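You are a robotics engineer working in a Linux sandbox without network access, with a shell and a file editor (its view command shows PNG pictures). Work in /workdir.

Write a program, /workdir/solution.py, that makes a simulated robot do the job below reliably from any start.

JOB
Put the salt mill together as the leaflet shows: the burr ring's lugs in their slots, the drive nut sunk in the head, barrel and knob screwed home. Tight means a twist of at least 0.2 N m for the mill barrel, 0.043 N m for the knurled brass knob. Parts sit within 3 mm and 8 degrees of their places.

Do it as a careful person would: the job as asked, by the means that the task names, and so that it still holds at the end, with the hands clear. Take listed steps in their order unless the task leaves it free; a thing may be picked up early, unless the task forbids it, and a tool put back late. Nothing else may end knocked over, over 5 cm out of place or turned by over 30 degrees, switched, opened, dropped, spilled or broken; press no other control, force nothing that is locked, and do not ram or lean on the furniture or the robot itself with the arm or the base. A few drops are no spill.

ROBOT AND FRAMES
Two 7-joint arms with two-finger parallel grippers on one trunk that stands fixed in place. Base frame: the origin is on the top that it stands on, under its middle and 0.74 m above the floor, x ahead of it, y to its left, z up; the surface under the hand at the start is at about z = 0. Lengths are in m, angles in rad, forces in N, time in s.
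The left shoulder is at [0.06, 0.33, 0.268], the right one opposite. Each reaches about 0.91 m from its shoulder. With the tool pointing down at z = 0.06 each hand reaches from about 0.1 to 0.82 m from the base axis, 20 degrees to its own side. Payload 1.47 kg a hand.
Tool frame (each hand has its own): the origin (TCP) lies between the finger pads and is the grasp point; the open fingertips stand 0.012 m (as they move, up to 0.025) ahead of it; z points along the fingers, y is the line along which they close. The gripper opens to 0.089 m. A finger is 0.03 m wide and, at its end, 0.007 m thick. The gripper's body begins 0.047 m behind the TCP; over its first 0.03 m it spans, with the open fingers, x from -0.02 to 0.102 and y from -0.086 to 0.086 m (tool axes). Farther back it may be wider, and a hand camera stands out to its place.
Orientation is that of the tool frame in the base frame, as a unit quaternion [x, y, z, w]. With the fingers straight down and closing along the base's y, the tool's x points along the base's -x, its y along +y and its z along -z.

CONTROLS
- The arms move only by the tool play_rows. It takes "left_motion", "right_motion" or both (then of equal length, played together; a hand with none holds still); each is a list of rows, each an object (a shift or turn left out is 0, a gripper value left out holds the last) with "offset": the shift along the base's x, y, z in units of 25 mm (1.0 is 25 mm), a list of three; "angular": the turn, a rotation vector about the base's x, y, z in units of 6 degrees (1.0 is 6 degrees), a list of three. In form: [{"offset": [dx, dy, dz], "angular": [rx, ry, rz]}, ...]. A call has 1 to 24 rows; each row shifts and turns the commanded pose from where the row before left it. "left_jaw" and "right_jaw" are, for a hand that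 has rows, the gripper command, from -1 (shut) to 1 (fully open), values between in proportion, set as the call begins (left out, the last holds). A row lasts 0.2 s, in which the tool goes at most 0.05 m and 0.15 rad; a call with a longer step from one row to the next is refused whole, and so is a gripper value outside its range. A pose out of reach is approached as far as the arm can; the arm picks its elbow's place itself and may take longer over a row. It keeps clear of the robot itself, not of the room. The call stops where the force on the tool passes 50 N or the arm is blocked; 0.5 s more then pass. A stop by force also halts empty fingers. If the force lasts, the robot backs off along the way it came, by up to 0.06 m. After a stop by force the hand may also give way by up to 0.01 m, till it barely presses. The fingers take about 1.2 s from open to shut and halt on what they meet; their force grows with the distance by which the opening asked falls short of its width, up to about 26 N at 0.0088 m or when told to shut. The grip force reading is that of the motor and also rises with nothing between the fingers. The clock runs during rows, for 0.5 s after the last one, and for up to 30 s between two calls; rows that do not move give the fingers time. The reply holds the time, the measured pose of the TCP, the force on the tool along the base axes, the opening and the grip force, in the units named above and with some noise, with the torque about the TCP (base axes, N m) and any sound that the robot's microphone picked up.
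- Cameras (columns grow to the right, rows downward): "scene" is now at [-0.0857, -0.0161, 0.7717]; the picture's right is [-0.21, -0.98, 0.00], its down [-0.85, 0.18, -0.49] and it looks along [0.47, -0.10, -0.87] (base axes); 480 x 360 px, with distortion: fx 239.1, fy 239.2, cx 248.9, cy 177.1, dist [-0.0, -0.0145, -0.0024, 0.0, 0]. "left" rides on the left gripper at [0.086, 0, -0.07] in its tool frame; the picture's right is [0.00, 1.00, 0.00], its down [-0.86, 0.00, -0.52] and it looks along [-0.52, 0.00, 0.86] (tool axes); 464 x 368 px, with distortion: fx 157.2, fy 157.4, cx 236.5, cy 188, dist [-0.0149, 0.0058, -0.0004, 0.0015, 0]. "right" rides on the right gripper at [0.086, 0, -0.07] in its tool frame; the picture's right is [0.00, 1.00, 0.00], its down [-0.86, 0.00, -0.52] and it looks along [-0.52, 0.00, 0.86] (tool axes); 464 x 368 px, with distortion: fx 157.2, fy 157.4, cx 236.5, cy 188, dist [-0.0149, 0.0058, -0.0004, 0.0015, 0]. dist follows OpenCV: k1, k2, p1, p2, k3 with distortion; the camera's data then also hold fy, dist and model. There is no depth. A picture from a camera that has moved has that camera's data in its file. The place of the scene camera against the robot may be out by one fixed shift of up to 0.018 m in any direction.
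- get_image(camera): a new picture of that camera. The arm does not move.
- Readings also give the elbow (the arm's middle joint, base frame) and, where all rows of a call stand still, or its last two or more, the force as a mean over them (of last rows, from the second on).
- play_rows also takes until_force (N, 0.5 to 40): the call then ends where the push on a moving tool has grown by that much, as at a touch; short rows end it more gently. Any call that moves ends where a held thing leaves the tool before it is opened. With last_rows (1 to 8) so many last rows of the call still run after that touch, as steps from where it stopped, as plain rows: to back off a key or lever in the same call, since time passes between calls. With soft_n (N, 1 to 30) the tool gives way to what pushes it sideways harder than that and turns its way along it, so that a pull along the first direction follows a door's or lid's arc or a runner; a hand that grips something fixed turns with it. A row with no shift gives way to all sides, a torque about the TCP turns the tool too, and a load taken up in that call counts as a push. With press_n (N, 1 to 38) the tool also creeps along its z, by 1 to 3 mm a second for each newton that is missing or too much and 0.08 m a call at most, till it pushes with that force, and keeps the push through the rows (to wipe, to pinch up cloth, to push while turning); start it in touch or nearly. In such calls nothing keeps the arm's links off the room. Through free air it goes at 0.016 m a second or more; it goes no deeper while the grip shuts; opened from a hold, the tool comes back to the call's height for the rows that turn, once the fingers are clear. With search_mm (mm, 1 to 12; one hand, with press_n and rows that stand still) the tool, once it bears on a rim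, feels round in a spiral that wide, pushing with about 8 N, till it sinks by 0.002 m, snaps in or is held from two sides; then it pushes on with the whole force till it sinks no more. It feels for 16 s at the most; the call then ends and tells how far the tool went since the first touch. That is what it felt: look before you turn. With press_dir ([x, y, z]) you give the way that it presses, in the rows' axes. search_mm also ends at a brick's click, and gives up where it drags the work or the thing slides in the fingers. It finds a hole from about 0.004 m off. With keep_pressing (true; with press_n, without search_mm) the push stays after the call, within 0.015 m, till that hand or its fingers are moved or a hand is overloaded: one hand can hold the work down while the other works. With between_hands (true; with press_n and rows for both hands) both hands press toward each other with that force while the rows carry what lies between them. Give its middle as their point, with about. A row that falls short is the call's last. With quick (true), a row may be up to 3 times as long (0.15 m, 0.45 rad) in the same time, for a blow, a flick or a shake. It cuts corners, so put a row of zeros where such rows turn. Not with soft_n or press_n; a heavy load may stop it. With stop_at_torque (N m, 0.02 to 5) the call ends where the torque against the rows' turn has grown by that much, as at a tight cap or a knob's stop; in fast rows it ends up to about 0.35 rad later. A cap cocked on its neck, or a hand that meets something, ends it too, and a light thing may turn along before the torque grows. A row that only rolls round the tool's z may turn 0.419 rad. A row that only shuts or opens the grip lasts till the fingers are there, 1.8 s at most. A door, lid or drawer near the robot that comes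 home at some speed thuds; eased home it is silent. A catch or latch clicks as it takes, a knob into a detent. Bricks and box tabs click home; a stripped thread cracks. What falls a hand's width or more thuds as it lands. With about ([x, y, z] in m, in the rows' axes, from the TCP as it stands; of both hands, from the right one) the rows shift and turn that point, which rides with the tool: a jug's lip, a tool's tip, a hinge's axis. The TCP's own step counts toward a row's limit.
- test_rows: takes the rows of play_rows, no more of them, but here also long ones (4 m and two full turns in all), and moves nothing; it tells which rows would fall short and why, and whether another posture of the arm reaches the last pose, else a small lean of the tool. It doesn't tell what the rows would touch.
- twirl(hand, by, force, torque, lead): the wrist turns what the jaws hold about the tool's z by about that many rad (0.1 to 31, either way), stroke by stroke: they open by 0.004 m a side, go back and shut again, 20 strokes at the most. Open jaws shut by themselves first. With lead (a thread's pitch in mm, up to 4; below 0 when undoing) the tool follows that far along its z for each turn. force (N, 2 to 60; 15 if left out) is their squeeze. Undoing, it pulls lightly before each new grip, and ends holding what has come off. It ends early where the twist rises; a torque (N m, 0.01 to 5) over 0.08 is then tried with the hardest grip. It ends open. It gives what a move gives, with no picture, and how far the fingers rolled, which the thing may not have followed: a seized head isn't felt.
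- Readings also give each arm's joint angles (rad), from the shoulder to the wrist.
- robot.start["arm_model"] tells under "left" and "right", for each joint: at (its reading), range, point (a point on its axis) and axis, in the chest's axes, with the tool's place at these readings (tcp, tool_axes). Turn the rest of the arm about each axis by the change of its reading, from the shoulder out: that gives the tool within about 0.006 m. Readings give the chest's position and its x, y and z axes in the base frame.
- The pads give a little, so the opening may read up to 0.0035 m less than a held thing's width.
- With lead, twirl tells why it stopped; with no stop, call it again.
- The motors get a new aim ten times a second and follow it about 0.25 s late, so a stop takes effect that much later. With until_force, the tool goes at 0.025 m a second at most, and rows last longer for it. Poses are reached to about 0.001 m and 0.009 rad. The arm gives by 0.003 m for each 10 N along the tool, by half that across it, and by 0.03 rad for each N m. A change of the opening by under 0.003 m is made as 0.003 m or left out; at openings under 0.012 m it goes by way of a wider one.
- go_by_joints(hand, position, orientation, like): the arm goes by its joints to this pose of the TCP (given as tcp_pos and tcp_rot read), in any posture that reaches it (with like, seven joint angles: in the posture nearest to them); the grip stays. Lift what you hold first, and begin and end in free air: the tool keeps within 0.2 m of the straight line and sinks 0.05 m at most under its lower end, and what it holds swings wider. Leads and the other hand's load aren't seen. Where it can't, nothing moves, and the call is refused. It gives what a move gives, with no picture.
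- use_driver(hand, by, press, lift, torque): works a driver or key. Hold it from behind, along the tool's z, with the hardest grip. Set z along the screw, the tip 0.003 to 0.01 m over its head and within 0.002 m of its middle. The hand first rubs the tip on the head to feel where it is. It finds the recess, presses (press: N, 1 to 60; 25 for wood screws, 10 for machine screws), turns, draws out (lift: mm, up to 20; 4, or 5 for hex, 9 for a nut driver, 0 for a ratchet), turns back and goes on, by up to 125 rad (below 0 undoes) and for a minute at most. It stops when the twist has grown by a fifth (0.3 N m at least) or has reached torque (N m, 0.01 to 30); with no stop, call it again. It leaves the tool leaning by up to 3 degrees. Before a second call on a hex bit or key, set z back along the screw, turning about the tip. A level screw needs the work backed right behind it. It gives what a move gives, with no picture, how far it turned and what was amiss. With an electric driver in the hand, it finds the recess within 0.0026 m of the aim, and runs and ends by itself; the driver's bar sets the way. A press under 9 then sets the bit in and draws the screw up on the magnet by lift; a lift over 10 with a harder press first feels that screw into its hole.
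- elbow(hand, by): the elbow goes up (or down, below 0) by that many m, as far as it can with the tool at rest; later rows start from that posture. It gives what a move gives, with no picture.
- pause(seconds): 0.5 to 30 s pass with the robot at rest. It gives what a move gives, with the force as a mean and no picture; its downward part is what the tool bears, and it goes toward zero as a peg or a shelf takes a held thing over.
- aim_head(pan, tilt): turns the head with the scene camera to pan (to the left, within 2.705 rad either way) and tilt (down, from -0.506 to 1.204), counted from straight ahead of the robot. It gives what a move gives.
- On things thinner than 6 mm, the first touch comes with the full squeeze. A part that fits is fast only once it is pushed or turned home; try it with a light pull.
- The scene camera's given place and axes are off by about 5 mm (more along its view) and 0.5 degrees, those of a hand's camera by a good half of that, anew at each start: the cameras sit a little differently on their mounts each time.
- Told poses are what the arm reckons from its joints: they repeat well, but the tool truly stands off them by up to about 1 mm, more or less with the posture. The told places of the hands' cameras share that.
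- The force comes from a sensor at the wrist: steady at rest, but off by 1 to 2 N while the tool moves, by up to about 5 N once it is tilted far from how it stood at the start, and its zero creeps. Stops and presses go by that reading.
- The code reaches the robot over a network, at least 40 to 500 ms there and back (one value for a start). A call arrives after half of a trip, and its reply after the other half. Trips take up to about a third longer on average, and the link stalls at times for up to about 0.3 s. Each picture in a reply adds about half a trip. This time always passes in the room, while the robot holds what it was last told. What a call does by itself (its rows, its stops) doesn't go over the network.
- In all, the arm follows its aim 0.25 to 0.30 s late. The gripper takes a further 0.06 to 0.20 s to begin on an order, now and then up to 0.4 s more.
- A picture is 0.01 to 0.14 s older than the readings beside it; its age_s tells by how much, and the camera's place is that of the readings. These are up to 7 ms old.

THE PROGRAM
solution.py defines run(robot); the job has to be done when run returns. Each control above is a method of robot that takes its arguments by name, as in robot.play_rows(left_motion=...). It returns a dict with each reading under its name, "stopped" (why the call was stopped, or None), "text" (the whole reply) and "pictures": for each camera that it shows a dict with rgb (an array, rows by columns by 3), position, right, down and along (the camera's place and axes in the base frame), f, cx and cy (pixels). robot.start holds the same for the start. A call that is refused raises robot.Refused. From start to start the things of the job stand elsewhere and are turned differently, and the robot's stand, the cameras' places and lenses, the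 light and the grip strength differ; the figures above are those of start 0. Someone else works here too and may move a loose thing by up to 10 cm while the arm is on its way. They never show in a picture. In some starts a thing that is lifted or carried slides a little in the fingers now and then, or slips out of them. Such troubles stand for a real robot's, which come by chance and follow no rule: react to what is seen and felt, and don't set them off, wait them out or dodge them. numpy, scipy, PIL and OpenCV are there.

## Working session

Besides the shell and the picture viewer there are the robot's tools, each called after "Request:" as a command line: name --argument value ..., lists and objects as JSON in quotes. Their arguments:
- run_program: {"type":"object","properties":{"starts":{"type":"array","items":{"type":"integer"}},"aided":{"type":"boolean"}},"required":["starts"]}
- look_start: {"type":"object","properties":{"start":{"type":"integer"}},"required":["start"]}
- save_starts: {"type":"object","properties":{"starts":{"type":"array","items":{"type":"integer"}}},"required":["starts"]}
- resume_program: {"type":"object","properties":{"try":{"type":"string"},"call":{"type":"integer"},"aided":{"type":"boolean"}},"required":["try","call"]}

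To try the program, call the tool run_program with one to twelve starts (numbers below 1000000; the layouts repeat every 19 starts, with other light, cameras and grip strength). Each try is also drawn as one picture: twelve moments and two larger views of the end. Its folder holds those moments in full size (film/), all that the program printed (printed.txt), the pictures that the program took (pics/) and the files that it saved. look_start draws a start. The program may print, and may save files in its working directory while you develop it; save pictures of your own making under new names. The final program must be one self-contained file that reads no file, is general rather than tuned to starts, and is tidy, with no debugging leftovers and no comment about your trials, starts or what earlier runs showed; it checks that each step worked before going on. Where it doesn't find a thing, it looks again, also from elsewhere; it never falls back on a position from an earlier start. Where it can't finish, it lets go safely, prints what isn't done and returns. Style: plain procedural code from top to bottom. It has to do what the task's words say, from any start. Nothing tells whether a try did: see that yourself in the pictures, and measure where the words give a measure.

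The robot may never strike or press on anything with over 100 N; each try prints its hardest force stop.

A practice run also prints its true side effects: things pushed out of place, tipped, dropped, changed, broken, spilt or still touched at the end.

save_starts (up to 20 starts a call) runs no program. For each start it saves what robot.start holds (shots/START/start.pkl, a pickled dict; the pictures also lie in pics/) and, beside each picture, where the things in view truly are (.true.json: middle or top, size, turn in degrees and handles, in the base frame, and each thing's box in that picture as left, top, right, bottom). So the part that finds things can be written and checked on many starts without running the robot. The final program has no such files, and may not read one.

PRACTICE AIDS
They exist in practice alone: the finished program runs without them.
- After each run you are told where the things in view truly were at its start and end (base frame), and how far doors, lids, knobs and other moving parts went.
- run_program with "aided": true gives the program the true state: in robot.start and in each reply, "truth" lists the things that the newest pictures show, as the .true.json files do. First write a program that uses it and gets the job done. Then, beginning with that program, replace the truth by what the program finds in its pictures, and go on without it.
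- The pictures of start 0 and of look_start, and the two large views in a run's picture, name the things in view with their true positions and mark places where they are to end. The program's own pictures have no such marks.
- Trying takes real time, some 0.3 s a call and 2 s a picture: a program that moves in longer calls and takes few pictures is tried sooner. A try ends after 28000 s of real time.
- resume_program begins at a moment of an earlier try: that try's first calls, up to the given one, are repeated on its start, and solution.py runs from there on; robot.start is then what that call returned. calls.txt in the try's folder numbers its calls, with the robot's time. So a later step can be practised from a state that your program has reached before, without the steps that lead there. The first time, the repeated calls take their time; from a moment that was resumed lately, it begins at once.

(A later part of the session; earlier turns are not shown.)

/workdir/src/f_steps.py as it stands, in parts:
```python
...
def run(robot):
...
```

Request:
run_program --starts '[23,24,28,31,21,25,26,27,30,32,33,34]' --aided true

```text
start 23: the program crashed; ended at 218 s after 131 calls; force stops 0; side effects: none; picture: runs/017_start23/film.png
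truly, at the start (base frame, m): mill foot middle [0.362, 0.189, 0.015], turned -166.0 degrees; mill spindle middle [0.434, -0.072, 0.027], turned -83.0 degrees; mill spring middle [0.285, -0.361, 0.012], turned -14.0 degrees; burr ring middle [0.183, -0.063, 0.014], turned -73.0 degrees; brass band middle [0.263, -0.027, 0.004], turned -38.0 degrees; guide bush middle [0.242, -0.118, 0.009], turned 165.0 degrees; mill head middle [0.397, 0.085, 0.019], turned -68.0 degrees; hexagon drive nut middle [0.211, 0.068, 0.007], turned -88.0 degrees; mill barrel middle [0.456, -0.34, 0.049], turned 88.0 degrees; knurled brass knob middle [0.31, -0.194, 0.01], turned -150.0 degrees; spindle rest middle [0.439, -0.113, 0.014], turned -83.0 degrees; salt mill leaflet middle [0.606, -0.085, 0.133], turned -90.0 degrees; hinge pin middle [0.345, 0.282, 0.02], turned -79.0 degrees; pin rest middle [0.345, 0.3, 0.01], turned -90.0 degrees; pin cap middle [0.345, 0.334, 0.02], turned 67.0 degrees; ball knob middle [0.25, 0.31, 0.015], turned -90.0 degrees
truly, at the end (base frame, m): mill foot middle [0.362, 0.189, 0.015], turned -166.0 degrees; mill spindle middle [0.434, -0.072, 0.027], turned -83.0 degrees; mill spring middle [0.285, -0.361, 0.012], turned -14.0 degrees; burr ring middle [0.183, -0.063, 0.014], turned -73.0 degrees; brass band middle [0.263, -0.027, 0.004], turned -38.0 degrees; guide bush middle [0.242, -0.118, 0.009], turned 165.0 degrees; mill head middle [0.379, 0.119, 0.027], turned -10.0 degrees; hexagon drive nut middle [0.211, 0.068, 0.007], turned -88.0 degrees; mill barrel middle [0.338, -0.278, 0.027], turned 150.0 degrees; knurled brass knob middle [0.31, -0.194, 0.01], turned -150.0 degrees; hinge pin middle [0.345, 0.282, 0.02], turned -79.0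 degrees; pin rest middle [0.345, 0.3, 0.01], turned -90.0 degrees; pin cap middle [0.345, 0.334, 0.02], turned 67.0 degrees; ball knob middle [0.25, 0.31, 0.015], turned -90.0 degrees; reamer cone middle [0.45, 0.335, 0.018], turned -90.0 degrees; spindle rest middle [0.439, -0.113, 0.014], turned -83.0 degrees
truly, parts that move: light switch rocker turns from -7 (shut) to 7 (open) degrees: 7 at the start, 7 to 7 on the way, 7 at the end
Traceback (most recent call last):
  File "solution.py", line 1111, in guard
    try: f(*a)
         ~^^^^
  File "solution.py", line 1120, in topple
    put_down('right',free_spots(n,here[:2],.06),(-54,-54)); closeups(n)
                                                            ~~~~~~~~^^^
  File "solution.py", line 1108, in closeups
    look_down(at_height(c,D['T'][n]['foot_top_z'][1]),y)
    ~~~~~~~~~^^^^^^^^^^^^^^^^^^^^^^^^^^^^^^^^^^^^^^^^^^^
  File "solution.py", line 672, in look_down
    approach('right', ranked('right', options, opening(), ()), lambda R: 0)
    ~~~~~~~~^^^^^^^^^^^^^^^^^^^^^^^^^^^^^^^^^^^^^^^^^^^^^^^^^^^^^^^^^^^^^^^
  File "solution.py", line 585, in approach
    travel(hand, p + offset(R), R, q)
    ~~~~~~^^^^^^^^^^^^^^^^^^^^^^^^^^^
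  File "solution.py", line 556, in travel
    move_to(best[1], hand)
    ~~~~~~~^^^^^^^^^^^^^^^
  File "solution.py", line 190, in move_to
    return follow(straight(S['aim'][hand], (p, S['aim'][hand][1]), step), hand, **stops)
  File "solution.py", line 179, in follow
    raise RuntimeError(why)
RuntimeError: a pose is out of reach

During handling of the above exception, another exception occurred:

Traceback (most recent call last):
  File "solution.py", line 1151, in run
    for n in N: guard(topple,n)
                ~~~~~^^^^^^^^^^
  File "solution.py", line 1114, in guard
    S['held']['right']=None; set_jaws(opening()+.014); move_by(.04*UP)
                                                       ~~~~~~~^^^^^^^^
  File "solution.py", line 194, in move_by
    return move_to(S['aim'][hand][0] + way, hand, step, **stops)
  File "solution.py", line 190, in move_to
    return follow(straight(S['aim'][hand], (p, S['aim'][hand][1]), step), hand, **stops)
  File "solution.py", line 179, in follow
    raise RuntimeError(why)
RuntimeError: a pose is out of reach

start 24: the program ran to its end; ended at 635 s after 532 calls; force stops 0; side effects: none; picture: runs/017_start24/film.png
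truly, at the start (base frame, m): mill foot middle [0.341, -0.196, 0.015], turned -176.0 degrees; mill spindle middle [0.44, -0.178, 0.027], turned -87.0 degrees; mill spring middle [0.294, -0.121, 0.012], turned -102.0 degrees; burr ring middle [0.267, -0.261, 0.014], turned -29.0 degrees; brass band middle [0.412, 0.1, 0.004], turned -107.0 degrees; guide bush middle [0.232, -0.157, 0.009], turned -146.0 degrees; mill head middle [0.306, 0.081, 0.019], turned -163.0 degrees; hexagon drive nut middle [0.299, -0.068, 0.007], turned 42.0 degrees; mill barrel middle [0.541, -0.342, 0.049], turned -33.0 degrees; knurled brass knob middle [0.428, 0.002, 0.01], turned -167.0 degrees; spindle rest middle [0.442, -0.219, 0.014], turned -87.0 degrees; salt mill leaflet middle [0.615, -0.066, 0.133], turned -85.0 degrees; hinge pin middle [0.345, 0.282, 0.02], turned -79.0 degrees; light switch rocker middle [0.736, -0.4, 0.453], turned to 7.0 degrees (shut -7.0, open 7.0); pin rest middle [0.345, 0.3, 0.01], turned -90.0 degrees; reamer cone middle [0.45, 0.335, 0.018], turned -90.0 degrees
truly, at the end (base frame, m): mill foot middle [0.31, -0.169, 0.015], turned -128.0 degrees; mill spindle middle [0.44, -0.178, 0.027], turned -87.0 degrees; mill spring middle [0.317, 0.17, 0.006], turned 90.0 degrees; burr ring middle [0.194, -0.066, 0.017], turned -87.0 degrees; brass band middle [0.412, 0.1, 0.004], turned -107.0 degrees; guide bush middle [0.256, -0.134, 0.009], turned 60.0 degrees; mill head middle [0.269, 0.03, 0.019], turned 97.0 degrees; hexagon drive nut middle [0.364, -0.053, 0.007], turned -60.0 degrees; mill barrel middle [0.57, -0.332, 0.049], turned -32.0 degrees; knurled brass knob middle [0.411, -0.001, 0.01], turned -105.0 degrees; hinge pin middle [0.345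, 0.282, 0.02], turned -79.0 degrees; pin rest middle [0.345, 0.3, 0.01], turned -90.0 degrees; pin cap middle [0.345, 0.334, 0.02], turned 67.0 degrees; ball knob middle [0.25, 0.31, 0.015], turned -90.0 degrees; reamer cone middle [0.45, 0.335, 0.018], turned -90.0 degrees; green press stand middle [0.416, 0.46, 0.08], turned -90.0 degrees
truly, parts that move: light switch rocker turns from -7 (shut) to 7 (open) degrees: 7 at the start, 7 to 7 on the way, 7 at the end

start 28: the program ran to its end; ended at 552 s after 484 calls; force stops 0; side effects: sm foot was dropped, not set down; sm barrel was dropped, not set down; sm ring was dropped, not set down; picture: runs/017_start28/film.png
truly, at the start (base frame, m): mill foot middle [0.442, 0.061, 0.015], turned 60.0 degrees; mill spindle middle [0.435, -0.169, 0.027], turned -99.0 degrees; burr ring middle [0.333, -0.043, 0.014], turned 4.0 degrees; brass band middle [0.368, 0.175, 0.004], turned -129.0 degrees; guide bush middle [0.272, 0.068, 0.009], turned -42.0 degrees; mill head middle [0.294, -0.133, 0.019], turned 54.0 degrees; hexagon drive nut middle [0.338, 0.019, 0.007], turned 25.0 degrees; mill barrel middle [0.348, -0.245, 0.049], turned 178.0 degrees; knurled brass knob middle [0.249, -0.213, 0.01], turned -4.0 degrees; spindle rest middle [0.428, -0.21, 0.014], turned -99.0 degrees; salt mill leaflet middle [0.598, -0.092, 0.133], turned -89.0 degrees; hinge pin middle [0.345, 0.282, 0.02], turned -79.0 degrees; pin rest middle [0.345, 0.3, 0.01], turned -90.0 degrees; pin cap middle [0.345, 0.334, 0.02], turned 67.0 degrees; ball knob middle [0.25, 0.31, 0.015], turned -90.0 degrees; reamer cone middle [0.45, 0.335, 0.018], turned -90.0 degrees
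truly, at the end (base frame, m): mill foot middle [0.377, -0.133, 0.015], turned -62.0 degrees; mill spindle middle [0.435, -0.169, 0.027], turned -99.0 degrees; mill spring middle [0.135, -0.128, 0.012], turned 157.0 degrees; burr ring middle [0.418, -0.043, 0.017], turned -83.0 degrees; brass band middle [0.373, 0.068, 0.004], turned -113.0 degrees; guide bush middle [0.182, 0.02, 0.016], turned -163.0 degrees; mill head middle [0.146, -0.282, 0.019], turned 137.0 degrees; hexagon drive nut middle [0.291, -0.007, 0.01], turned -25.0 degrees; mill barrel middle [0.183, -0.086, 0.027], turned 160.0 degrees; knurled brass knob middle [0.319, 0.162, 0.01], turned -138.0 degrees; spindle rest middle [0.428, -0.21, 0.014], turned -99.0 degrees; juice cup middle [0.26, 0.695, 0.031], turned -90.0 degrees; salt mill leaflet middle [0.598, -0.092, 0.133], turned -89.0 degrees; press lever middle [0.36, 0.585, 0.031], turned -90.0 degrees

start 31: the program ran to its end; ended at 473 s after 391 calls; force stops 0; side effects: none; picture: runs/017_start31/film.png
truly, at the start (base frame, m): mill foot middle [0.284, 0.076, 0.015], turned 97.0 degrees; mill spindle middle [0.416, -0.293, 0.027], turned -89.0 degrees; mill spring middle [0.362, -0.195, 0.012], turned -144.0 degrees; burr ring middle [0.206, 0.036, 0.014], turned 30.0 degrees; brass band middle [0.309, -0.057, 0.004], turned -117.0 degrees; guide bush middle [0.254, -0.203, 0.009], turned 88.0 degrees; mill head middle [0.276, -0.363, 0.019], turned -64.0 degrees; hexagon drive nut middle [0.317, -0.222, 0.007], turned -86.0 degrees; mill barrel middle [0.148, -0.188, 0.049], turned 74.0 degrees; knurled brass knob middle [0.276, -0.292, 0.01], turned -132.0 degrees; hinge pin middle [0.295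, 0.182, 0.02], turned -79.0 degrees; spindle rest middle [0.416, -0.334, 0.014], turned -89.0 degrees; pin rest middle [0.295, 0.2, 0.01], turned -90.0 degrees; reamer cone middle [0.4, 0.235, 0.018], turned -90.0 degrees; pin cap middle [0.295, 0.234, 0.02], turned 67.0 degrees; salt mill leaflet middle [0.579, -0.246, 0.133], turned -91.0 degrees
truly, at the end (base frame, m):

start 21: the program crashed; ended at 86 s after 58 calls; force stops 0; side effects: none; picture: runs/017_start21/film.png
truly, at the start (base frame, m): mill foot middle [0.374, -0.038, 0.015], turned -126.0 degrees; mill spindle middle [0.461, -0.154, 0.027], turned -85.0 degrees; mill spring middle [0.421, 0.12, 0.006], turned 18.0 degrees; burr ring middle [0.206, -0.092, 0.014], turned 126.0 degrees; brass band middle [0.436, 0.077, 0.004], turned 172.0 degrees; guide bush middle [0.317, 0.064, 0.009], turned 93.0 degrees; mill head middle [0.297, -0.264, 0.019], turned -119.0 degrees; hexagon drive nut middle [0.317, -0.114, 0.007], turned 92.0 degrees; mill barrel middle [0.085, -0.116, 0.049], turned 101.0 degrees; knurled brass knob middle [0.436, -0.359, 0.01], turned -24.0 degrees; hinge pin middle [0.345, 0.282, 0.02], turned -79.0 degrees; spindle rest middle [0.464, -0.195, 0.014], turned -85.0 degrees; salt mill leaflet middle [0.608, -0.125, 0.133], turned -91.0 degrees; pin rest middle [0.345, 0.3, 0.01], turned -90.0 degrees; pin cap middle [0.345, 0.334, 0.02], turned 67.0 degrees; ball knob middle [0.25, 0.31, 0.015], turned -90.0 degrees
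truly, at the end (base frame, m): mill foot middle [0.374, -0.038, 0.015], turned -126.0 degrees; mill spindle middle [0.461, -0.154, 0.027], turned -85.0 degrees; mill spring middle [0.421, 0.12, 0.006], turned 18.0 degrees; burr ring middle [0.206, -0.092, 0.014], turned 126.0 degrees; brass band middle [0.436, 0.077, 0.004], turned 172.0 degrees; guide bush middle [0.317, 0.064, 0.009], turned 93.0 degrees; mill head middle [0.297, -0.264, 0.019], turned -119.0 degrees; hexagon drive nut middle [0.317, -0.114, 0.007], turned 92.0 degrees; mill barrel middle [0.085, -0.116, 0.049], turned 101.0 degrees; knurled brass knob middle [0.436, -0.359, 0.01], turned -24.0 degrees; spindle rest middle [0.464, -0.195, 0.014], turned -85.0 degrees; salt mill leaflet middle [0.608, -0.125, 0.133], turned -91.0 degrees; press lever middle [0.36, 0.585, 0.031], turned -90.0 degrees
Traceback (most recent call last):
  File "solution.py", line 1143, in run
    _run(robot)
    ~~~~^^^^^^^
  File "solution.py", line 1033, in run
    assemble(name)
    ~~~~~~~~^^^^^^
  File "solution.py", line 1011, in assemble
    pick_up(name)
    ~~~~~~~^^^^^^
  File "solution.py", line 831, in pick_up
    usable = (upright(name) or name == 'spindle') and grasps('right', name, tilts, ring_yaws(38) if name == 'ring' else None)
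                                                      ~~~~~~^^^^^^^^^^^^^^^^^^^^^^^^^^^^^^^^^^^^^^^^^^^^^^^^^^^^^^^^^^^^^^^^^
  File "solution.py", line 743, in grasps
    return ranked(hand, options, width + 0.016, [name] + ['rest'] * (name == 'spindle' and base[2] > 0.02))
                                                         ~~~~~~~~~^~~~~~~~~~~~~~~~~~~~~~~~~~~~~~~~~~~~~~~~
TypeError: can't multiply sequence by non-int of type 'numpy.bool'

start 25: the program crashed; ended at 123 s after 84 calls; force stops 0; side effects: none; picture: runs/017_start25/film.png
truly, at the start (base frame, m): mill foot middle [0.232, 0.019, 0.015], turned -101.0 degrees; mill spindle middle [0.482, -0.205, 0.027], turned -95.0 degrees; burr ring middle [0.386, 0.098, 0.014], turned 176.0 degrees; brass band middle [0.459, 0.152, 0.004], turned 134.0 degrees; guide bush middle [0.32, 0.088, 0.009], turned -5.0 degrees; mill head middle [0.344, 0.014, 0.019], turned -163.0 degrees; hexagon drive nut middle [0.264, -0.172, 0.007], turned 111.0 degrees; mill barrel middle [0.327, -0.114, 0.049], turned 180.0 degrees; knurled brass knob middle [0.518, -0.377, 0.01], turned 175.0 degrees; hinge pin middle [0.345, 0.282, 0.02], turned -79.0 degrees; spindle rest middle [0.478, -0.246, 0.014], turned -95.0 degrees; pin rest middle [0.345, 0.3, 0.01], turned -90.0 degrees; reamer cone middle [0.45, 0.335, 0.018], turned -90.0 degrees; pin cap middle [0.345, 0.334, 0.02], turned 67.0 degrees; ball knob middle [0.25, 0.31, 0.015], turned -90.0 degrees; salt mill leaflet middle [0.627, -0.1, 0.133], turned -90.0 degrees
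truly, at the end (base frame, m): mill foot middle [0.18, -0.05, 0.015], turned -105.0 degrees; mill spindle middle [0.482, -0.205, 0.027], turned -95.0 degrees; mill spring middle [0.145, -0.257, 0.012], turned -67.0 degrees; burr ring middle [0.386, 0.098, 0.014], turned 176.0 degrees; brass band middle [0.459, 0.152, 0.004], turned 134.0 degrees; guide bush middle [0.32, 0.088, 0.009], turned -5.0 degrees; mill head middle [0.344, 0.014, 0.019], turned -163.0 degrees; hexagon drive nut middle [0.264, -0.172, 0.007], turned 111.0 degrees; mill barrel middle [0.327, -0.114, 0.049], turned 180.0 degrees; knurled brass knob middle [0.518, -0.377, 0.01], turned 175.0 degrees; spindle rest middle [0.478, -0.246, 0.014], turned -95.0 degrees; salt mill leaflet middle [0.627, -0.1, 0.133], turned -90.0 degrees; press lever middle [0.36, 0.585, 0.031], turned -90.0 degrees
Traceback (most recent call last):
  File "solution.py", line 1143, in run
    _run(robot)
    ~~~~^^^^^^^
  File "solution.py", line 1033, in run
    assemble(name)
    ~~~~~~~~^^^^^^
  File "solution.py", line 1011, in assemble
    pick_up(name)
    ~~~~~~~^^^^^^
  File "solution.py", line 831, in pick_up
    usable = (upright(name) or name == 'spindle') and grasps('right', name, tilts, ring_yaws(38) if name == 'ring' else None)
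                                                      ~~~~~~^^^^^^^^^^^^^^^^^^^^^^^^^^^^^^^^^^^^^^^^^^^^^^^^^^^^^^^^^^^^^^^^^
  File "solution.py", line 743, in grasps
    return ranked(hand, options, width + 0.016, [name] + ['rest'] * (name == 'spindle' and base[2] > 0.02))
                                                         ~~~~~~~~~^~~~~~~~~~~~~~~~~~~~~~~~~~~~~~~~~~~~~~~~
TypeError: can't multiply sequence by non-int of type 'numpy.bool'

start 26: the program crashed; ended at 119 s after 85 calls; force stops 0; side effects: none; picture: runs/017_start26/film.png
truly, at the start (base frame, m): mill foot middle [0.296, -0.307, 0.015], turned -174.0 degrees; mill spindle middle [0.455, -0.38, 0.027], turned -80.0 degrees; mill spring middle [0.171, -0.517, 0.012], turned 44.0 degrees; burr ring middle [0.278, -0.212, 0.014], turned 178.0 degrees; brass band middle [0.141, -0.179, 0.004], turned -47.0 degrees; guide bush middle [0.2, -0.274, 0.009], turned 78.0 degrees; mill head middle [0.327, -0.056, 0.019], turned -14.0 degrees; hexagon drive nut middle [0.417, -0.228, 0.007], turned 52.0 degrees; mill barrel middle [0.176, -0.436, 0.049], turned 13.0 degrees; knurled brass knob middle [0.288, -0.401, 0.01], turned -65.0 degrees; hinge pin middle [0.345, 0.082, 0.02], turned -79.0 degrees; reamer cone middle [0.45, 0.135, 0.018], turned -90.0 degrees; pin cap middle [0.345, 0.134, 0.02], turned 67.0 degrees; pin rest middle [0.345, 0.1, 0.01], turned -90.0 degrees; ball knob middle [0.25, 0.11, 0.015], turned -90.0 degrees; green press stand middle [0.416, 0.26, 0.08], turned -90.0 degrees
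truly, at the end (base frame, m): mill foot middle [0.19, -0.07, 0.015], turned -105.0 degrees; mill spindle middle [0.455, -0.38, 0.027], turned -80.0 degrees; burr ring middle [0.278, -0.212, 0.014], turned 178.0 degrees; brass band middle [0.141, -0.179, 0.004], turned -47.0 degrees; guide bush middle [0.2, -0.274, 0.009], turned 78.0 degrees; mill head middle [0.327, -0.056, 0.019], turned -14.0 degrees; hexagon drive nut middle [0.417, -0.228, 0.007], turned 52.0 degrees; mill barrel middle [0.176, -0.436, 0.049], turned 13.0 degrees; knurled brass knob middle [0.288, -0.401, 0.01], turned -65.0 degrees; spindle rest middle [0.462, -0.421, 0.014], turned -80.0 degrees; salt mill leaflet middle [0.634, -0.268, 0.133], turned -90.0 degrees; hinge pin middle [0.345, 0.082, 0.02], turned -79.0 degrees
Traceback (most recent call last):
  File "solution.py", line 1143, in run
    _run(robot)
    ~~~~^^^^^^^
  File "solution.py", line 1033, in run
    assemble(name)
    ~~~~~~~~^^^^^^
  File "solution.py", line 1011, in assemble
    pick_up(name)
    ~~~~~~~^^^^^^
  File "solution.py", line 831, in pick_up
    usable = (upright(name) or name == 'spindle') and grasps('right', name, tilts, ring_yaws(38) if name == 'ring' else None)
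                                                      ~~~~~~^^^^^^^^^^^^^^^^^^^^^^^^^^^^^^^^^^^^^^^^^^^^^^^^^^^^^^^^^^^^^^^^^
  File "solution.py", line 743, in grasps
    return ranked(hand, options, width + 0.016, [name] + ['rest'] * (name == 'spindle' and base[2] > 0.02))
                                                         ~~~~~~~~~^~~~~~~~~~~~~~~~~~~~~~~~~~~~~~~~~~~~~~~~
TypeError: can't multiply sequence by non-int of type 'numpy.bool'

start 27: the program ran to its end; ended at 195 s after 129 calls; force stops 0; side effects: none; picture: runs/017_start27/film.png
truly, at the start (base frame, m): mill foot middle [0.135, -0.049, 0.015], turned 82.0 degrees; mill spindle middle [0.352, -0.178, 0.027], turned -75.0 degrees; mill spring middle [0.171, -0.109, 0.012], turned -62.0 degrees; burr ring middle [0.232, -0.039, 0.014], turned -12.0 degrees; brass band middle [0.233, -0.149, 0.004], turned -78.0 degrees; guide bush middle [0.143, -0.164, 0.009], turned 176.0 degrees; mill head middle [0.33, 0.056, 0.019], turned 118.0 degrees; hexagon drive nut middle [0.214, 0.174, 0.007], turned 116.0 degrees; mill barrel middle [0.247, -0.248, 0.049], turned 33.0 degrees; knurled brass knob middle [0.263, -0.339, 0.01], turned 162.0 degrees; salt mill leaflet middle [0.567, -0.141, 0.133], turned -85.0 degrees; spindle rest middle [0.363, -0.218, 0.014], turned -75.0 degrees; hinge pin middle [0.295, 0.282, 0.02], turned -79.0 degrees
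truly, at the end (base frame, m): mill foot middle [0.429, 0.177, 0.015], turned 58.0 degrees; mill spindle middle [0.352, -0.178, 0.027], turned -75.0 degrees; mill spring middle [0.171, -0.109, 0.012], turned -62.0 degrees; burr ring middle [0.232, -0.039, 0.014], turned -12.0 degrees; brass band middle [0.233, -0.149, 0.004], turned -78.0 degrees; guide bush middle [0.143, -0.164, 0.009], turned 176.0 degrees; mill head middle [0.33, 0.056, 0.019], turned 118.0 degrees; hexagon drive nut middle [0.214, 0.174, 0.007], turned 116.0 degrees; mill barrel middle [0.247, -0.248, 0.049], turned 33.0 degrees; knurled brass knob middle [0.263, -0.339, 0.01], turned 162.0 degrees; hinge pin middle [0.295, 0.282, 0.02], turned -79.0 degrees; reamer cone middle [0.4, 0.335, 0.018], turned -90.0 degrees; pin rest middle [0.295, 0.3, 0.01], turned -90.0 degrees; pin cap middle [0.295, 0.334, 0.02], turned 67.0 degrees; ball knob middle [0.2, 0.31, 0.015], turned -90.0 degrees; green press stand middle [0.366, 0.46, 0.08], turned -90.0 degrees
foot: stopped (right hand): the held thing left the tool; the commanded pose is now the measured one

start 30: the program crashed; ended at 83 s after 59 calls; force stops 0; side effects: none; picture: runs/017_start30/film.png
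truly, at the start (base frame, m): mill foot middle [0.373, 0.015, 0.015], turned -95.0 degrees; mill spindle middle [0.459, -0.163, 0.027], turned -86.0 degrees; mill spring middle [0.482, -0.043, 0.012], turned 102.0 degrees; burr ring middle [0.292, -0.177, 0.014], turned -32.0 degrees; brass band middle [0.441, 0.113, 0.004], turned -98.0 degrees; guide bush middle [0.379, -0.146, 0.009], turned -116.0 degrees; mill head middle [0.413, -0.382, 0.019], turned -125.0 degrees; hexagon drive nut middle [0.296, 0.078, 0.007], turned -45.0 degrees; mill barrel middle [0.256, -0.058, 0.049], turned -179.0 degrees; knurled brass knob middle [0.334, -0.092, 0.01], turned -54.0 degrees; spindle rest middle [0.462, -0.204, 0.014], turned -86.0 degrees; light switch rocker middle [0.736, -0.4, 0.453], turned to 7.0 degrees (shut -7.0, open 7.0); salt mill leaflet middle [0.627, -0.102, 0.133], turned -88.0 degrees; hinge pin middle [0.345, 0.282, 0.02], turned -79.0 degrees; pin rest middle [0.345, 0.3, 0.01], turned -90.0 degrees; reamer cone middle [0.45, 0.335, 0.018], turned -90.0 degrees
truly, at the end (base frame, m): mill foot middle [0.373, 0.015, 0.015], turned -95.0 degrees; mill spindle middle [0.459, -0.163, 0.027], turned -86.0 degrees; mill spring middle [0.482, -0.043, 0.012], turned 102.0 degrees; burr ring middle [0.292, -0.177, 0.014], turned -32.0 degrees; brass band middle [0.441, 0.113, 0.004], turned -98.0 degrees; guide bush middle [0.379, -0.146, 0.009], turned -116.0 degrees; mill head middle [0.413, -0.382, 0.019], turned -125.0 degrees; hexagon drive nut middle [0.296, 0.078, 0.007], turned -45.0 degrees; mill barrel middle [0.256, -0.058, 0.049], turned -179.0 degrees; knurled brass knob middle [0.334, -0.092, 0.01], turned -54.0 degrees; spindle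 rest middle [0.462, -0.204, 0.014], turned -86.0 degrees; salt mill leaflet middle [0.627, -0.102, 0.133], turned -88.0 degrees
truly, parts that move: light switch rocker turns from -7 (shut) to 7 (open) degrees: 7 at the start, 7 to 7 on the way, 7 at the end
Traceback (most recent call last):
  File "solution.py", line 1143, in run
    _run(robot)
    ~~~~^^^^^^^
  File "solution.py", line 1033, in run
    assemble(name)
    ~~~~~~~~^^^^^^
  File "solution.py", line 1011, in assemble
    pick_up(name)
    ~~~~~~~^^^^^^
  File "solution.py", line 831, in pick_up
    usable = (upright(name) or name == 'spindle') and grasps('right', name, tilts, ring_yaws(38) if name == 'ring' else None)
                                                      ~~~~~~^^^^^^^^^^^^^^^^^^^^^^^^^^^^^^^^^^^^^^^^^^^^^^^^^^^^^^^^^^^^^^^^^
  File "solution.py", line 743, in grasps
    return ranked(hand, options, width + 0.016, [name] + ['rest'] * (name == 'spindle' and base[2] > 0.02))
                                                         ~~~~~~~~~^~~~~~~~~~~~~~~~~~~~~~~~~~~~~~~~~~~~~~~~
TypeError: can't multiply sequence by non-int of type 'numpy.bool'

start 32: the program crashed; ended at 126 s after 85 calls; force stops 0; side effects: none; picture: runs/017_start32/film.png
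truly, at the start (base frame, m): mill foot middle [0.296, -0.269, 0.015], turned -110.0 degrees; mill spindle middle [0.444, -0.101, 0.027], turned -88.0 degrees; mill spring middle [0.486, -0.264, 0.012], turned 4.0 degrees; burr ring middle [0.326, 0.063, 0.014], turned -4.0 degrees; brass band middle [0.393, 0.177, 0.004], turned -155.0 degrees; guide bush middle [0.223, -0.209, 0.009], turned -86.0 degrees; mill head middle [0.36, -0.087, 0.019], turned -66.0 degrees; hexagon drive nut middle [0.217, -0.042, 0.007], turned 20.0 degrees; mill barrel middle [0.392, -0.301, 0.049], turned -161.0 degrees; knurled brass knob middle [0.395, 0.07, 0.01], turned -72.0 degrees; salt mill leaflet middle [0.612, -0.155, 0.133], turned -92.0 degrees; spindle rest middle [0.445, -0.142, 0.014], turned -88.0 degrees; light switch rocker middle [0.736, -0.4, 0.453], turned to 7.0 degrees (shut -7.0, open 7.0); hinge pin middle [0.345, 0.282, 0.02], turned -79.0 degrees; pin rest middle [0.345, 0.3, 0.01], turned -90.0 degrees; reamer cone middle [0.45, 0.335, 0.018], turned -90.0 degrees
truly, at the end (base frame, m): mill foot middle [0.251, -0.121, 0.015], turned -179.0 degrees; mill spindle middle [0.444, -0.101, 0.027], turned -88.0 degrees; mill spring middle [0.486, -0.264, 0.012], turned 4.0 degrees; burr ring middle [0.326, 0.063, 0.014], turned -4.0 degrees; brass band middle [0.393, 0.177, 0.004], turned -155.0 degrees; guide bush middle [0.223, -0.209, 0.009], turned -86.0 degrees; mill head middle [0.36, -0.087, 0.019], turned -66.0 degrees; hexagon drive nut middle [0.217, -0.042, 0.007], turned 20.0 degrees; mill barrel middle [0.392, -0.301, 0.049], turned -161.0 degrees; knurled brass knob middle [0.395, 0.07, 0.01], turned -72.0 degrees; spindle rest middle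 [0.445, -0.142, 0.014], turned -88.0 degrees; salt mill leaflet middle [0.612, -0.155, 0.133], turned -92.0 degrees; hinge pin middle [0.345, 0.282, 0.02], turned -79.0 degrees
truly, parts that move: light switch rocker turns from -7 (shut) to 7 (open) degrees: 7 at the start, 7 to 7 on the way, 7 at the end
Traceback (most recent call last):
  File "solution.py", line 1143, in run
    _run(robot)
    ~~~~^^^^^^^
  File "solution.py", line 1033, in run
    assemble(name)
    ~~~~~~~~^^^^^^
  File "solution.py", line 1011, in assemble
    pick_up(name)
    ~~~~~~~^^^^^^
  File "solution.py", line 831, in pick_up
    usable = (upright(name) or name == 'spindle') and grasps('right', name, tilts, ring_yaws(38) if name == 'ring' else None)
                                                      ~~~~~~^^^^^^^^^^^^^^^^^^^^^^^^^^^^^^^^^^^^^^^^^^^^^^^^^^^^^^^^^^^^^^^^^
  File "solution.py", line 743, in grasps
    return ranked(hand, options, width + 0.016, [name] + ['rest'] * (name == 'spindle' and base[2] > 0.02))
                                                         ~~~~~~~~~^~~~~~~~~~~~~~~~~~~~~~~~~~~~~~~~~~~~~~~~
TypeError: can't multiply sequence by non-int of type 'numpy.bool'

start 33: the program crashed; ended at 131 s after 85 calls; force stops 0; side effects: none; picture: runs/017_start33/film.png
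truly, at the start (base frame, m): mill foot middle [0.213, -0.254, 0.015], turned 173.0 degrees; mill spindle middle [0.333, -0.287, 0.027], turned -96.0 degrees; mill spring middle [0.441, -0.314, 0.012], turned -29.0 degrees; burr ring middle [0.401, -0.167, 0.014], turned 49.0 degrees; brass band middle [0.368, -0.051, 0.004], turned -37.0 degrees; guide bush middle [0.478, 0.129, 0.009], turned -173.0 degrees; mill head middle [0.143, 0.004, 0.019], turned 161.0 degrees; hexagon drive nut middle [0.377, 0.041, 0.007], turned 35.0 degrees; mill barrel middle [0.229, -0.054, 0.049], turned -175.0 degrees; knurled brass knob middle [0.328, -0.173, 0.01], turned 0.0 degrees; salt mill leaflet middle [0.617, -0.182, 0.133], turned -86.0 degrees; spindle rest middle [0.329, -0.327, 0.014], turned -96.0 degrees; light switch rocker middle [0.736, -0.45, 0.453], turned to 7.0 degrees (shut -7.0, open 7.0); hinge pin middle [0.345, 0.232, 0.02], turned -79.0 degrees
truly, at the end (base frame, m): mill foot middle [0.389, 0.12, 0.015], turned 165.0 degrees; mill spindle middle [0.333, -0.287, 0.027], turned -96.0 degrees; mill spring middle [0.441, -0.314, 0.012], turned -29.0 degrees; burr ring middle [0.401, -0.167, 0.014], turned 49.0 degrees; brass band middle [0.368, -0.051, 0.004], turned -37.0 degrees; guide bush middle [0.478, 0.129, 0.009], turned -173.0 degrees; mill head middle [0.143, 0.004, 0.019], turned 161.0 degrees; hexagon drive nut middle [0.377, 0.041, 0.007], turned 35.0 degrees; mill barrel middle [0.229, -0.054, 0.049], turned -175.0 degrees; knurled brass knob middle [0.328, -0.173, 0.01], turned 0.0 degrees; spindle rest middle [0.329, -0.327, 0.014], turned -96.0 degrees; salt mill leaflet middle [0.617, -0.182, 0.133], turned -86.0 degrees; press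 lever middle [0.36, 0.535, 0.031], turned -90.0 degrees
truly, parts that move: light switch rocker turns from -7 (shut) to 7 (open) degrees: 7 at the start, 7 to 7 on the way, 7 at the end
Traceback (most recent call last):
  File "solution.py", line 1143, in run
    _run(robot)
    ~~~~^^^^^^^
  File "solution.py", line 1033, in run
    assemble(name)
    ~~~~~~~~^^^^^^
  File "solution.py", line 1011, in assemble
    pick_up(name)
    ~~~~~~~^^^^^^
  File "solution.py", line 831, in pick_up
    usable = (upright(name) or name == 'spindle') and grasps('right', name, tilts, ring_yaws(38) if name == 'ring' else None)
                                                      ~~~~~~^^^^^^^^^^^^^^^^^^^^^^^^^^^^^^^^^^^^^^^^^^^^^^^^^^^^^^^^^^^^^^^^^
  File "solution.py", line 743, in grasps
    return ranked(hand, options, width + 0.016, [name] + ['rest'] * (name == 'spindle' and base[2] > 0.02))
                                                         ~~~~~~~~~^~~~~~~~~~~~~~~~~~~~~~~~~~~~~~~~~~~~~~~~
TypeError: can't multiply sequence by non-int of type 'numpy.bool'

start 34: the program crashed; ended at 118 s after 85 calls; force stops 0; side effects: none; picture: runs/017_start34/film.png
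truly, at the start (base frame, m): mill foot middle [0.271, -0.12, 0.015], turned -84.0 degrees; mill spindle middle [0.427, -0.122, 0.027], turned -78.0 degrees; mill spring middle [0.427, -0.354, 0.012], turned -82.0 degrees; burr ring middle [0.364, -0.322, 0.014], turned 158.0 degrees; brass band middle [0.307, -0.214, 0.004], turned -101.0 degrees; guide bush middle [0.41, 0.015, 0.009], turned 149.0 degrees; mill head middle [0.286, 0.076, 0.019], turned 180.0 degrees; hexagon drive nut middle [0.431, 0.146, 0.007], turned 116.0 degrees; mill barrel middle [0.183, -0.154, 0.049], turned -65.0 degrees; knurled brass knob middle [0.339, -0.051, 0.01], turned 118.0 degrees; salt mill leaflet middle [0.596, -0.077, 0.133], turned -88.0 degrees; spindle rest middle [0.435, -0.162, 0.014], turned -78.0 degrees; hinge pin middle [0.345, 0.282, 0.02], turned -79.0 degrees
truly, at the end (base frame, m): mill foot middle [0.231, -0.03, 0.015], turned -30.0 degrees; mill spindle middle [0.427, -0.122, 0.027], turned -78.0 degrees; mill spring middle [0.427, -0.354, 0.012], turned -82.0 degrees; burr ring middle [0.364, -0.322, 0.014], turned 158.0 degrees; brass band middle [0.307, -0.214, 0.004], turned -101.0 degrees; guide bush middle [0.41, 0.015, 0.009], turned 149.0 degrees; mill head middle [0.286, 0.076, 0.019], turned 180.0 degrees; hexagon drive nut middle [0.431, 0.146, 0.007], turned 116.0 degrees; mill barrel middle [0.183, -0.154, 0.049], turned -65.0 degrees; knurled brass knob middle [0.339, -0.051, 0.01], turned 118.0 degrees; spindle rest middle [0.435, -0.162, 0.014], turned -78.0 degrees; salt mill leaflet middle [0.596, -0.077, 0.133], turned -88.0 degrees; hinge pin middle [0.345, 0.282, 0.02], turned -79.0 degrees
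Traceback (most recent call last):
  File "solution.py", line 1143, in run
    _run(robot)
    ~~~~^^^^^^^
  File "solution.py", line 1033, in run
    assemble(name)
    ~~~~~~~~^^^^^^
  File "solution.py", line 1011, in assemble
    pick_up(name)
    ~~~~~~~^^^^^^
  File "solution.py", line 831, in pick_up
    usable = (upright(name) or name == 'spindle') and grasps('right', name, tilts, ring_yaws(38) if name == 'ring' else None)
                                                      ~~~~~~^^^^^^^^^^^^^^^^^^^^^^^^^^^^^^^^^^^^^^^^^^^^^^^^^^^^^^^^^^^^^^^^^
  File "solution.py", line 743, in grasps
    return ranked(hand, options, width + 0.016, [name] + ['rest'] * (name == 'spindle' and base[2] > 0.02))
                                                         ~~~~~~~~~^~~~~~~~~~~~~~~~~~~~~~~~~~~~~~~~~~~~~~~~
TypeError: can't multiply sequence by non-int of type 'numpy.bool'
```

```bash
cd /workdir
for s in 23 24 28 31; do echo == $s; grep -E '^(CLOSE|UP|DROP|EXC|[A-Za-z]*Error)|SLID|left the tool' runs/017_start$s/log.txt | cut -c1-170; done; grep -B3 -A1 'left the tool' runs/017_start27/log.txt | cut -c1-200; tail -5 runs/017_start31/log.txt | cut -c1-200
```

```text
== 23
  61 t119 r approach/travel/swing [ 313.7 -337.7  169.5] y-120 t-54 F 1.0 -0.2 -0.4 Mz 0.16 w43.9 q3 -0.0 q7 -2.3 up142.5 off(-7 -0 3 -11) SLID
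  64 t125 r guard/topple/put_down [ 313.3 -338.4   34.3] y-120 t-54 F 0.0 -0.6 2.5 Mz 0.15 w43.9 q3 -0.1 q7 -2.9 up6.9 off(2 1 -2 2) SLID
CLOSE barrel 66 (338,-278 y150 t92 z-13)
CLOSE head 123 (379,119 y-10 t116 z-15)
EXC ('head',) travel
RuntimeError: a pose is out of reach
== 24
EXC ('barrel',)       ~^^^^
RuntimeError: the barrel is no longer where it was
CLOSE head 83 (269,30 y97 t180 z0)
CLOSE foot 131 (339,-175 y-165 t90 z-9)
CLOSE ring 183 (194,-66 y-87 t90 z-8)
EXC ('bush',) tion.py", line 797, in put_down
RuntimeError: no pose for the right hand is free
CLOSE knob 258 (412,10 y1 t88 z-5)
CLOSE nut 306 (333,-42 y120 t90 z-5)
CLOSE spring 355 (281,-75 y-61 t90 z-2)
EXC ('head',) ~~~~^^^
RuntimeError: the head is no longer where it was
UP foot (310,-169 y-128 t0 z0)
EXC ('ring',) ~~~~^^^
RuntimeError: the ring is no longer where it was
EXC ('bush',) (*a)
KeyError: 'bush'
  474 t568 r approach/travel/swing [401.   16.1 170. ] y-60 t38 F 0.3 0.0 -0.3 Mz -0.02 w20.0 q3 0.1 q7 -0.8 up-5.3 off(-1 -0 -0 3) SLID
UP knob (411,-1 y-105 t0 z0)
UP nut (364,-53 y-60 t0 z0)
UP spring (317,170 y90 t90 z-2)
== 28
DROP barrel [200. -20.   0.] (184,-86 y160 t92 z-12)
CLOSE barrel 67 (184,-86 y160 t92 z-12)
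DROP head [ 320. -150.    0.] (146,-282 y137 t0 z0)
CLOSE head 114 (146,-282 y137 t0 z0)
DROP foot [ 320. -150.    0.] (377,-133 y-62 t180 z0)
CLOSE foot 164 (377,-133 y-62 t180 z0)
DROP ring [300. -60.   0.] (418,-43 y-83 t90 z-8)
CLOSE ring 211 (418,-43 y-83 t90 z-8)
DROP bush [250.  70.   0.] (182,20 y-163 t61 z-8)
CLOSE bush 257 (182,20 y-163 t61 z-8)
DROP knob [270. 100.   0.] (319,162 y-138 t132 z-6)
CLOSE knob 306 (319,162 y-138 t132 z-6)
DROP nut [310.  20.   0.] (291,-7 y-25 t90 z-5)
CLOSE nut 353 (291,-7 y-25 t90 z-5)
EXC ('spring', 0.15, 8) lse (0,20,35)))
RuntimeError: the fingers met something on their way to the spring
DROP band [370.  70.   0.] (373,68 y-113 t0 z0)
CLOSE band 418 (373,68 y-113 t0 z0)
EXC ('spindle', 0.15, 8) ne 743, in grasps
TypeError: can't multiply sequence by non-int of type 'numpy.bool'
== 31
  58 t92 r drop/take/move_by [ 148.  -185.6  150.8] y-120 t20 F -0.2 -0.4 -0.4 Mz -0.01 w15.6 q3 0.0 q7 -0.0 up20.3 off(10 3 37 -0) stopped in row 5 (right hand): the hel
EXC ('barrel', 0.15, 8) , line 190, in move_to
RuntimeError: stopped in row 5 (right hand): the held thing left the tool; the commanded pose is now the measured one
DROP head [400.  20.   0.] (343,-245 y-6 t180 z0)
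CLOSE head 89 (343,-245 y-6 t180 z0)
DROP foot [390.  30.   0.] (395,34 y75 t180 z0)
CLOSE foot 137 (395,34 y75 t180 z0)
DROP ring [230.  30.   0.] (231,119 y-18 t180 z0)
CLOSE ring 183 (231,119 y-18 t180 z0)
DROP bush [200. -10.   0.] (200,-9 y133 t8 z149)
CLOSE bush 231 (200,-9 y133 t8 z149)
  274 t328 r drop/approach/travel [ 222.6 -105.8  180.9] y-120 t8 F -0.2 -0.1 -0.5 Mz -0.01 w20.4 q3 0.3 q7 -0.2 up-4.3 off(-110 139 169 -8) SLID
DROP knob [ 220. -110.    0.] (276,-292 y-132 t0 z0)
CLOSE knob 279 (276,-292 y-132 t0 z0)
EXC ('nut', 0.15, 8) solution.py", line 751, in take
RuntimeError: no pose for the right hand is free
EXC ('spring', 0.15, 8) solution.py", line 751, in take
RuntimeError: no pose for the right hand is free
  344 t406 r drop/take/move_by [309.5 -56.6  60.8] y-135 t-0 F 0.6 0.3 0.0 Mz -0.02 w24.4 q3 0.1 q7 0.0 up-67.3 off(-1 -0 36 -0) stopped in row 5 (right hand): the held t
EXC ('band', 0.15, 8) , line 190, in move_to
RuntimeError: stopped in row 5 (right hand): the held thing left the tool; the commanded pose is now the measured one
EXC ('spindle', 0.15, 8) ne 743, in grasps
TypeError: can't multiply sequence by non-int of type 'numpy.bool'
HELD foot [ 1.45  0.15 -0.  ] 0.40
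  64 t103 r pick_up/take/move_by [135.2 -51.   65. ] y-67 t0 F 0.0 0.5 -2.7 Mz 0.0 w56.4 q3 -0.1 q7 -0.6 up40.0 off(2 1 -0 0)
  66 t106 r put_down/approach/travel [135.5 -51.  249.9] y-67 t0 F -0.2 0.1 -2.8 Mz -0.01 w56.4 q3 -0.1 q7 -0.6 up224.9 off(1 -0 -0 -0)
  67 t108 r approach/travel/swing [420.7 169.6 249. ] y-105 t0 F -0.3 0.0 -0.2 Mz 0.0 w23.6 q3 0.0 q7 -0.4 up224.0 off(9 6 221 -0) SLID heard: thud stopped (right hand): the held thing left the tool; 
TROUBLE foot (429,177 y58 t0 z0) stopped (right hand): the held thing left the tool; the commanded pose is now the measured one
  70 t111 r set_jaws [420.5 169.7 249.2] y-105 t0 F -0.1 0.3 -0.1 Mz 0.0 w14.0 q3 0.0 q7 -0.4  
  377 t455 r overview/swing [360.3 105.2 260.2] y-90 t-15 F 0.3 0.2 0.4 Mz -0.01 w52.0 q3 0.1 q7 -0.8  
  380 t460 r overview/swing [424.6 -70.4 260.2] y-0 t-15 F 0.0 0.1 0.1 Mz -0.01 w52.0 q3 -0.0 q7 -2.6  
  383 t464 r overview/swing [212.4  -0.7 260.4] y-70 t-15 F 0.1 0.3 0.2 Mz -0.01 w52.0 q3 0.0 q7 -1.0  
  386 t468 r overview/swing [226.1 -97.8 260.1] y30 t-15 F 0.2 0.0 -0.2 Mz -0.02 w52.0 q3 -0.0 q7 -2.8  
  389 t472 r overview/swing [ 285.9 -332.7  259.7] y-30 t-15 F 0.1 0.4 0.1 Mz 0.0 w52.0 q3 -0.0 q7 -2.7  
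```

```bash
cd /workdir && grep -A12 'CLOSE head' runs/017_start23/log.txt | cut -c1-330 | head -9; echo; sed -n '/CLOSE bush/,/EXC (.spring/p' runs/017_start31/log.txt | cut -c1-230 | tail -n +10 | head -60
```

```text
CLOSE head 123 (379,119 y-10 t116 z-15)
  125 t215 r look_down/approach/travel [357.8 145.6  84.2] y120 t-54 F 0.6 0.1 0.4 Mz -0.08 w71.7 q3 1.0 q7 2.6   right hand out of reach, approached as far as the arm can: row 1 (row 1: the arm would meet the other arm; short by 0.012 m and 0.0 rad)
EXC ('head',) travel
    move_to(best[1], hand)
    ~~~~~~~^^^^^^^^^^^^^^^
  File "solution.py", line 190, in move_to
    return follow(straight(S['aim'][hand], (p, S['aim'][hand][1]), step), hand, **stops)
  File "solution.py", line 179, in follow
    raise RuntimeError(why)

  254 t305 r approach/travel/swing [ 291.  -377.7  170.1] y-80 t-0 F 0.0 -0.1 0.0 Mz -0.02 w79.6 q3 -0.0 q7 -1.9  
  255 t306 r look_down/approach/travel [ 290.3 -376.8   80.3] y-80 t-0 F 0.2 -0.1 0.1 Mz -0.01 w79.6 q3 -0.1 q7 -1.9  
  cand knob [ 276. -292.] 0.92 [0.5]
  259 t310 r drop/take/set_jaws [ 290.4 -377.    80.3] y-80 t-0 F 0.1 -0.2 -0.1 Mz -0.01 w36.4 q3 -0.1 q7 -1.9  
  261 t312 r take/approach/travel [ 290.9 -377.3  170.3] y-80 t-0 F 0.2 -0.3 -0.2 Mz -0.02 w36.4 q3 -0.0 q7 -1.9  
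  262 t315 r approach/travel/swing [ 276.1 -291.7  169.7] y-165 t0 F 0.0 0.0 -0.2 Mz -0.01 w36.4 q3 0.0 q7 -0.1  
  263 t316 r take/approach/travel [ 275.4 -291.8   69.2] y-165 t0 F -0.1 0.2 0.1 Mz 0.0 w36.4 q3 0.0 q7 -0.1  
PRE knob [ 276.29 -292.     10.  ] yaw 0 true (276,-292 y-132 t0 z0) oblique [-0.9   0.06  0.  ] 0.46
  267 t320 r guard/drop/take [ 276.  -291.4   29.3] y-165 t0 F 0.0 0.0 0.0 Mz -0.01 w36.4 q3 0.0 q7 -0.1  
  268 t322 r drop/take/set_jaws [ 276.3 -291.3   29.5] y-165 t0 F -0.1 0.0 0.5 Mz -0.01 w20.8 q3 0.0 q7 -0.1  
HELD knob [-0.39  0.23  0.  ] 0.39
  271 t325 r drop/take/move_by [ 276.1 -291.7   69.3] y-165 t0 F 0.0 -0.1 -0.3 Mz -0.02 w20.8 q3 0.0 q7 -0.1 up-116.2 off(0 -0 40 -0)
  274 t328 r drop/approach/travel [ 222.6 -105.8  180.9] y-120 t8 F -0.2 -0.1 -0.5 Mz -0.01 w20.4 q3 0.3 q7 -0.2 up-4.3 off(-110 139 169 -8) SLID
  276 t330 r guard/drop/set_jaws [ 222.5 -106.3  180.5] y-120 t8 F 0.0 -0.3 -0.1 Mz -0.02 w80.4 q3 0.3 q7 -0.2   heard: thud
DROP knob [ 220. -110.    0.] (276,-292 y-132 t0 z0)
CLOSE knob 279 (276,-292 y-132 t0 z0)
  281 t337 r look_down/approach/travel [ 222.5 -106.3  180.5] y-120 t8 F 0.1 -0.4 0.1 Mz -0.01 w80.4 q3 0.3 q7 -0.2  
  282 t340 r approach/travel/swing [ 290.7 -377.   169.5] y-80 t-0 F 0.0 -0.1 -0.2 Mz -0.01 w80.4 q3 -0.0 q7 -1.9  
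  283 t341 r look_down/approach/travel [ 290.6 -377.    80.6] y-80 t-0 F 0.5 -0.1 0.0 Mz -0.01 w80.4 q3 -0.1 q7 -1.9  
  288 t345 r look_down/approach/travel [ 290.9 -376.7  169.8] y-80 t0 F 0.0 -0.1 0.0 Mz -0.02 w80.4 q3 -0.0 q7 -1.9  
  289 t349 r approach/travel/swing [ 265.7 -279.2  170.1] y130 t-0 F 0.2 -0.2 0.1 Mz -0.01 w80.4 q3 0.0 q7 1.1  
  290 t350 r look_down/approach/travel [ 265.3 -279.7   80.5] y130 t-0 F 0.0 -0.1 0.0 Mz -0.01 w80.4 q3 0.0 q7 1.1  
  295 t354 r look_down/approach/travel [ 265.4 -280.   169.4] y130 t-0 F 0.1 0.2 -0.3 Mz -0.02 w80.4 q3 0.0 q7 1.1  
  296 t357 r approach/travel/swing [ 270.3 -306.9  169.9] y-110 t0 F 0.0 0.0 0.1 Mz -0.01 w80.4 q3 -0.0 q7 -1.1  
  297 t359 r look_down/approach/travel [ 270.1 -307.1   79.7] y-110 t0 F 0.0 0.0 -0.1 Mz -0.01 w80.4 q3 -0.0 q7 -1.1  
  303 t362 r look_down/approach/travel [ 265.2 -290.3   73.6] y-127 t-0 F 0.5 -0.1 -0.2 Mz -0.02 w80.4 q3 0.1 q7 -0.8  
  cand nut [ 312. -218.] 0.72 [0.57]
  307 t366 r drop/take/set_jaws [ 265.9 -290.5   74.5] y-127 t-0 F 0.0 -0.1 0.0 Mz -0.01 w34.8 q3 0.1 q7 -0.8  
EXC ('nut', 0.15, 8) solution.py", line 751, in take
    p, R = approach(hand, usable, lambda R: 0.04 * UP)
           ~~~~~~~~^^^^^^^^^^^^^^^^^^^^^^^^^^^^^^^^^^^
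  File "solution.py", line 590, in approach
    raise RuntimeError('no pose for the %s hand is free' % hand)
RuntimeError: no pose for the right hand is free

  308 t368 r guard/set_jaws [ 265.9 -290.6   74.4] y-127 t0 F 0.1 -0.1 -0.2 Mz -0.01 w48.8 q3 0.1 q7 -0.8  
  309 t369 r guard/move_by [ 265.3 -290.1  114.1] y-127 t-0 F 0.1 -0.2 0.1 Mz -0.01 w48.8 q3 0.1 q7 -0.8  
  312 t371 r look_down/approach/travel [ 283.8 -229.1   83.9] y-156 t0 F 0.0 -0.2 -0.2 Mz -0.01 w48.8 q3 0.3 q7 -0.2  
  317 t375 r look_down/approach/travel [ 283.7 -230.   169.6] y-156 t-0 F 0.1 -0.4 -0.2 Mz -0.01 w48.8 q3 0.3 q7 -0.2  
  318 t378 r approach/travel/swing [ 325.2 -170.9  170. ] y137 t0 F 0.0 0.0 -0.1 Mz 0.0 w48.8 q3 0.0 q7 1.3  
  319 t379 r look_down/approach/travel [ 325.  -171.    71.1] y137 t0 F 0.0 -0.2 -0.1 Mz -0.01 w48.8 q3 0.0 q7 1.3  
  323 t383 r drop/take/set_jaws [ 324.9 -171.    71.2] y137 t0 F 0.1 -0.2 0.0 Mz -0.01 w27.6 q3 0.0 q7 1.3  
EXC ('spring', 0.15, 8) solution.py", line 751, in take
```

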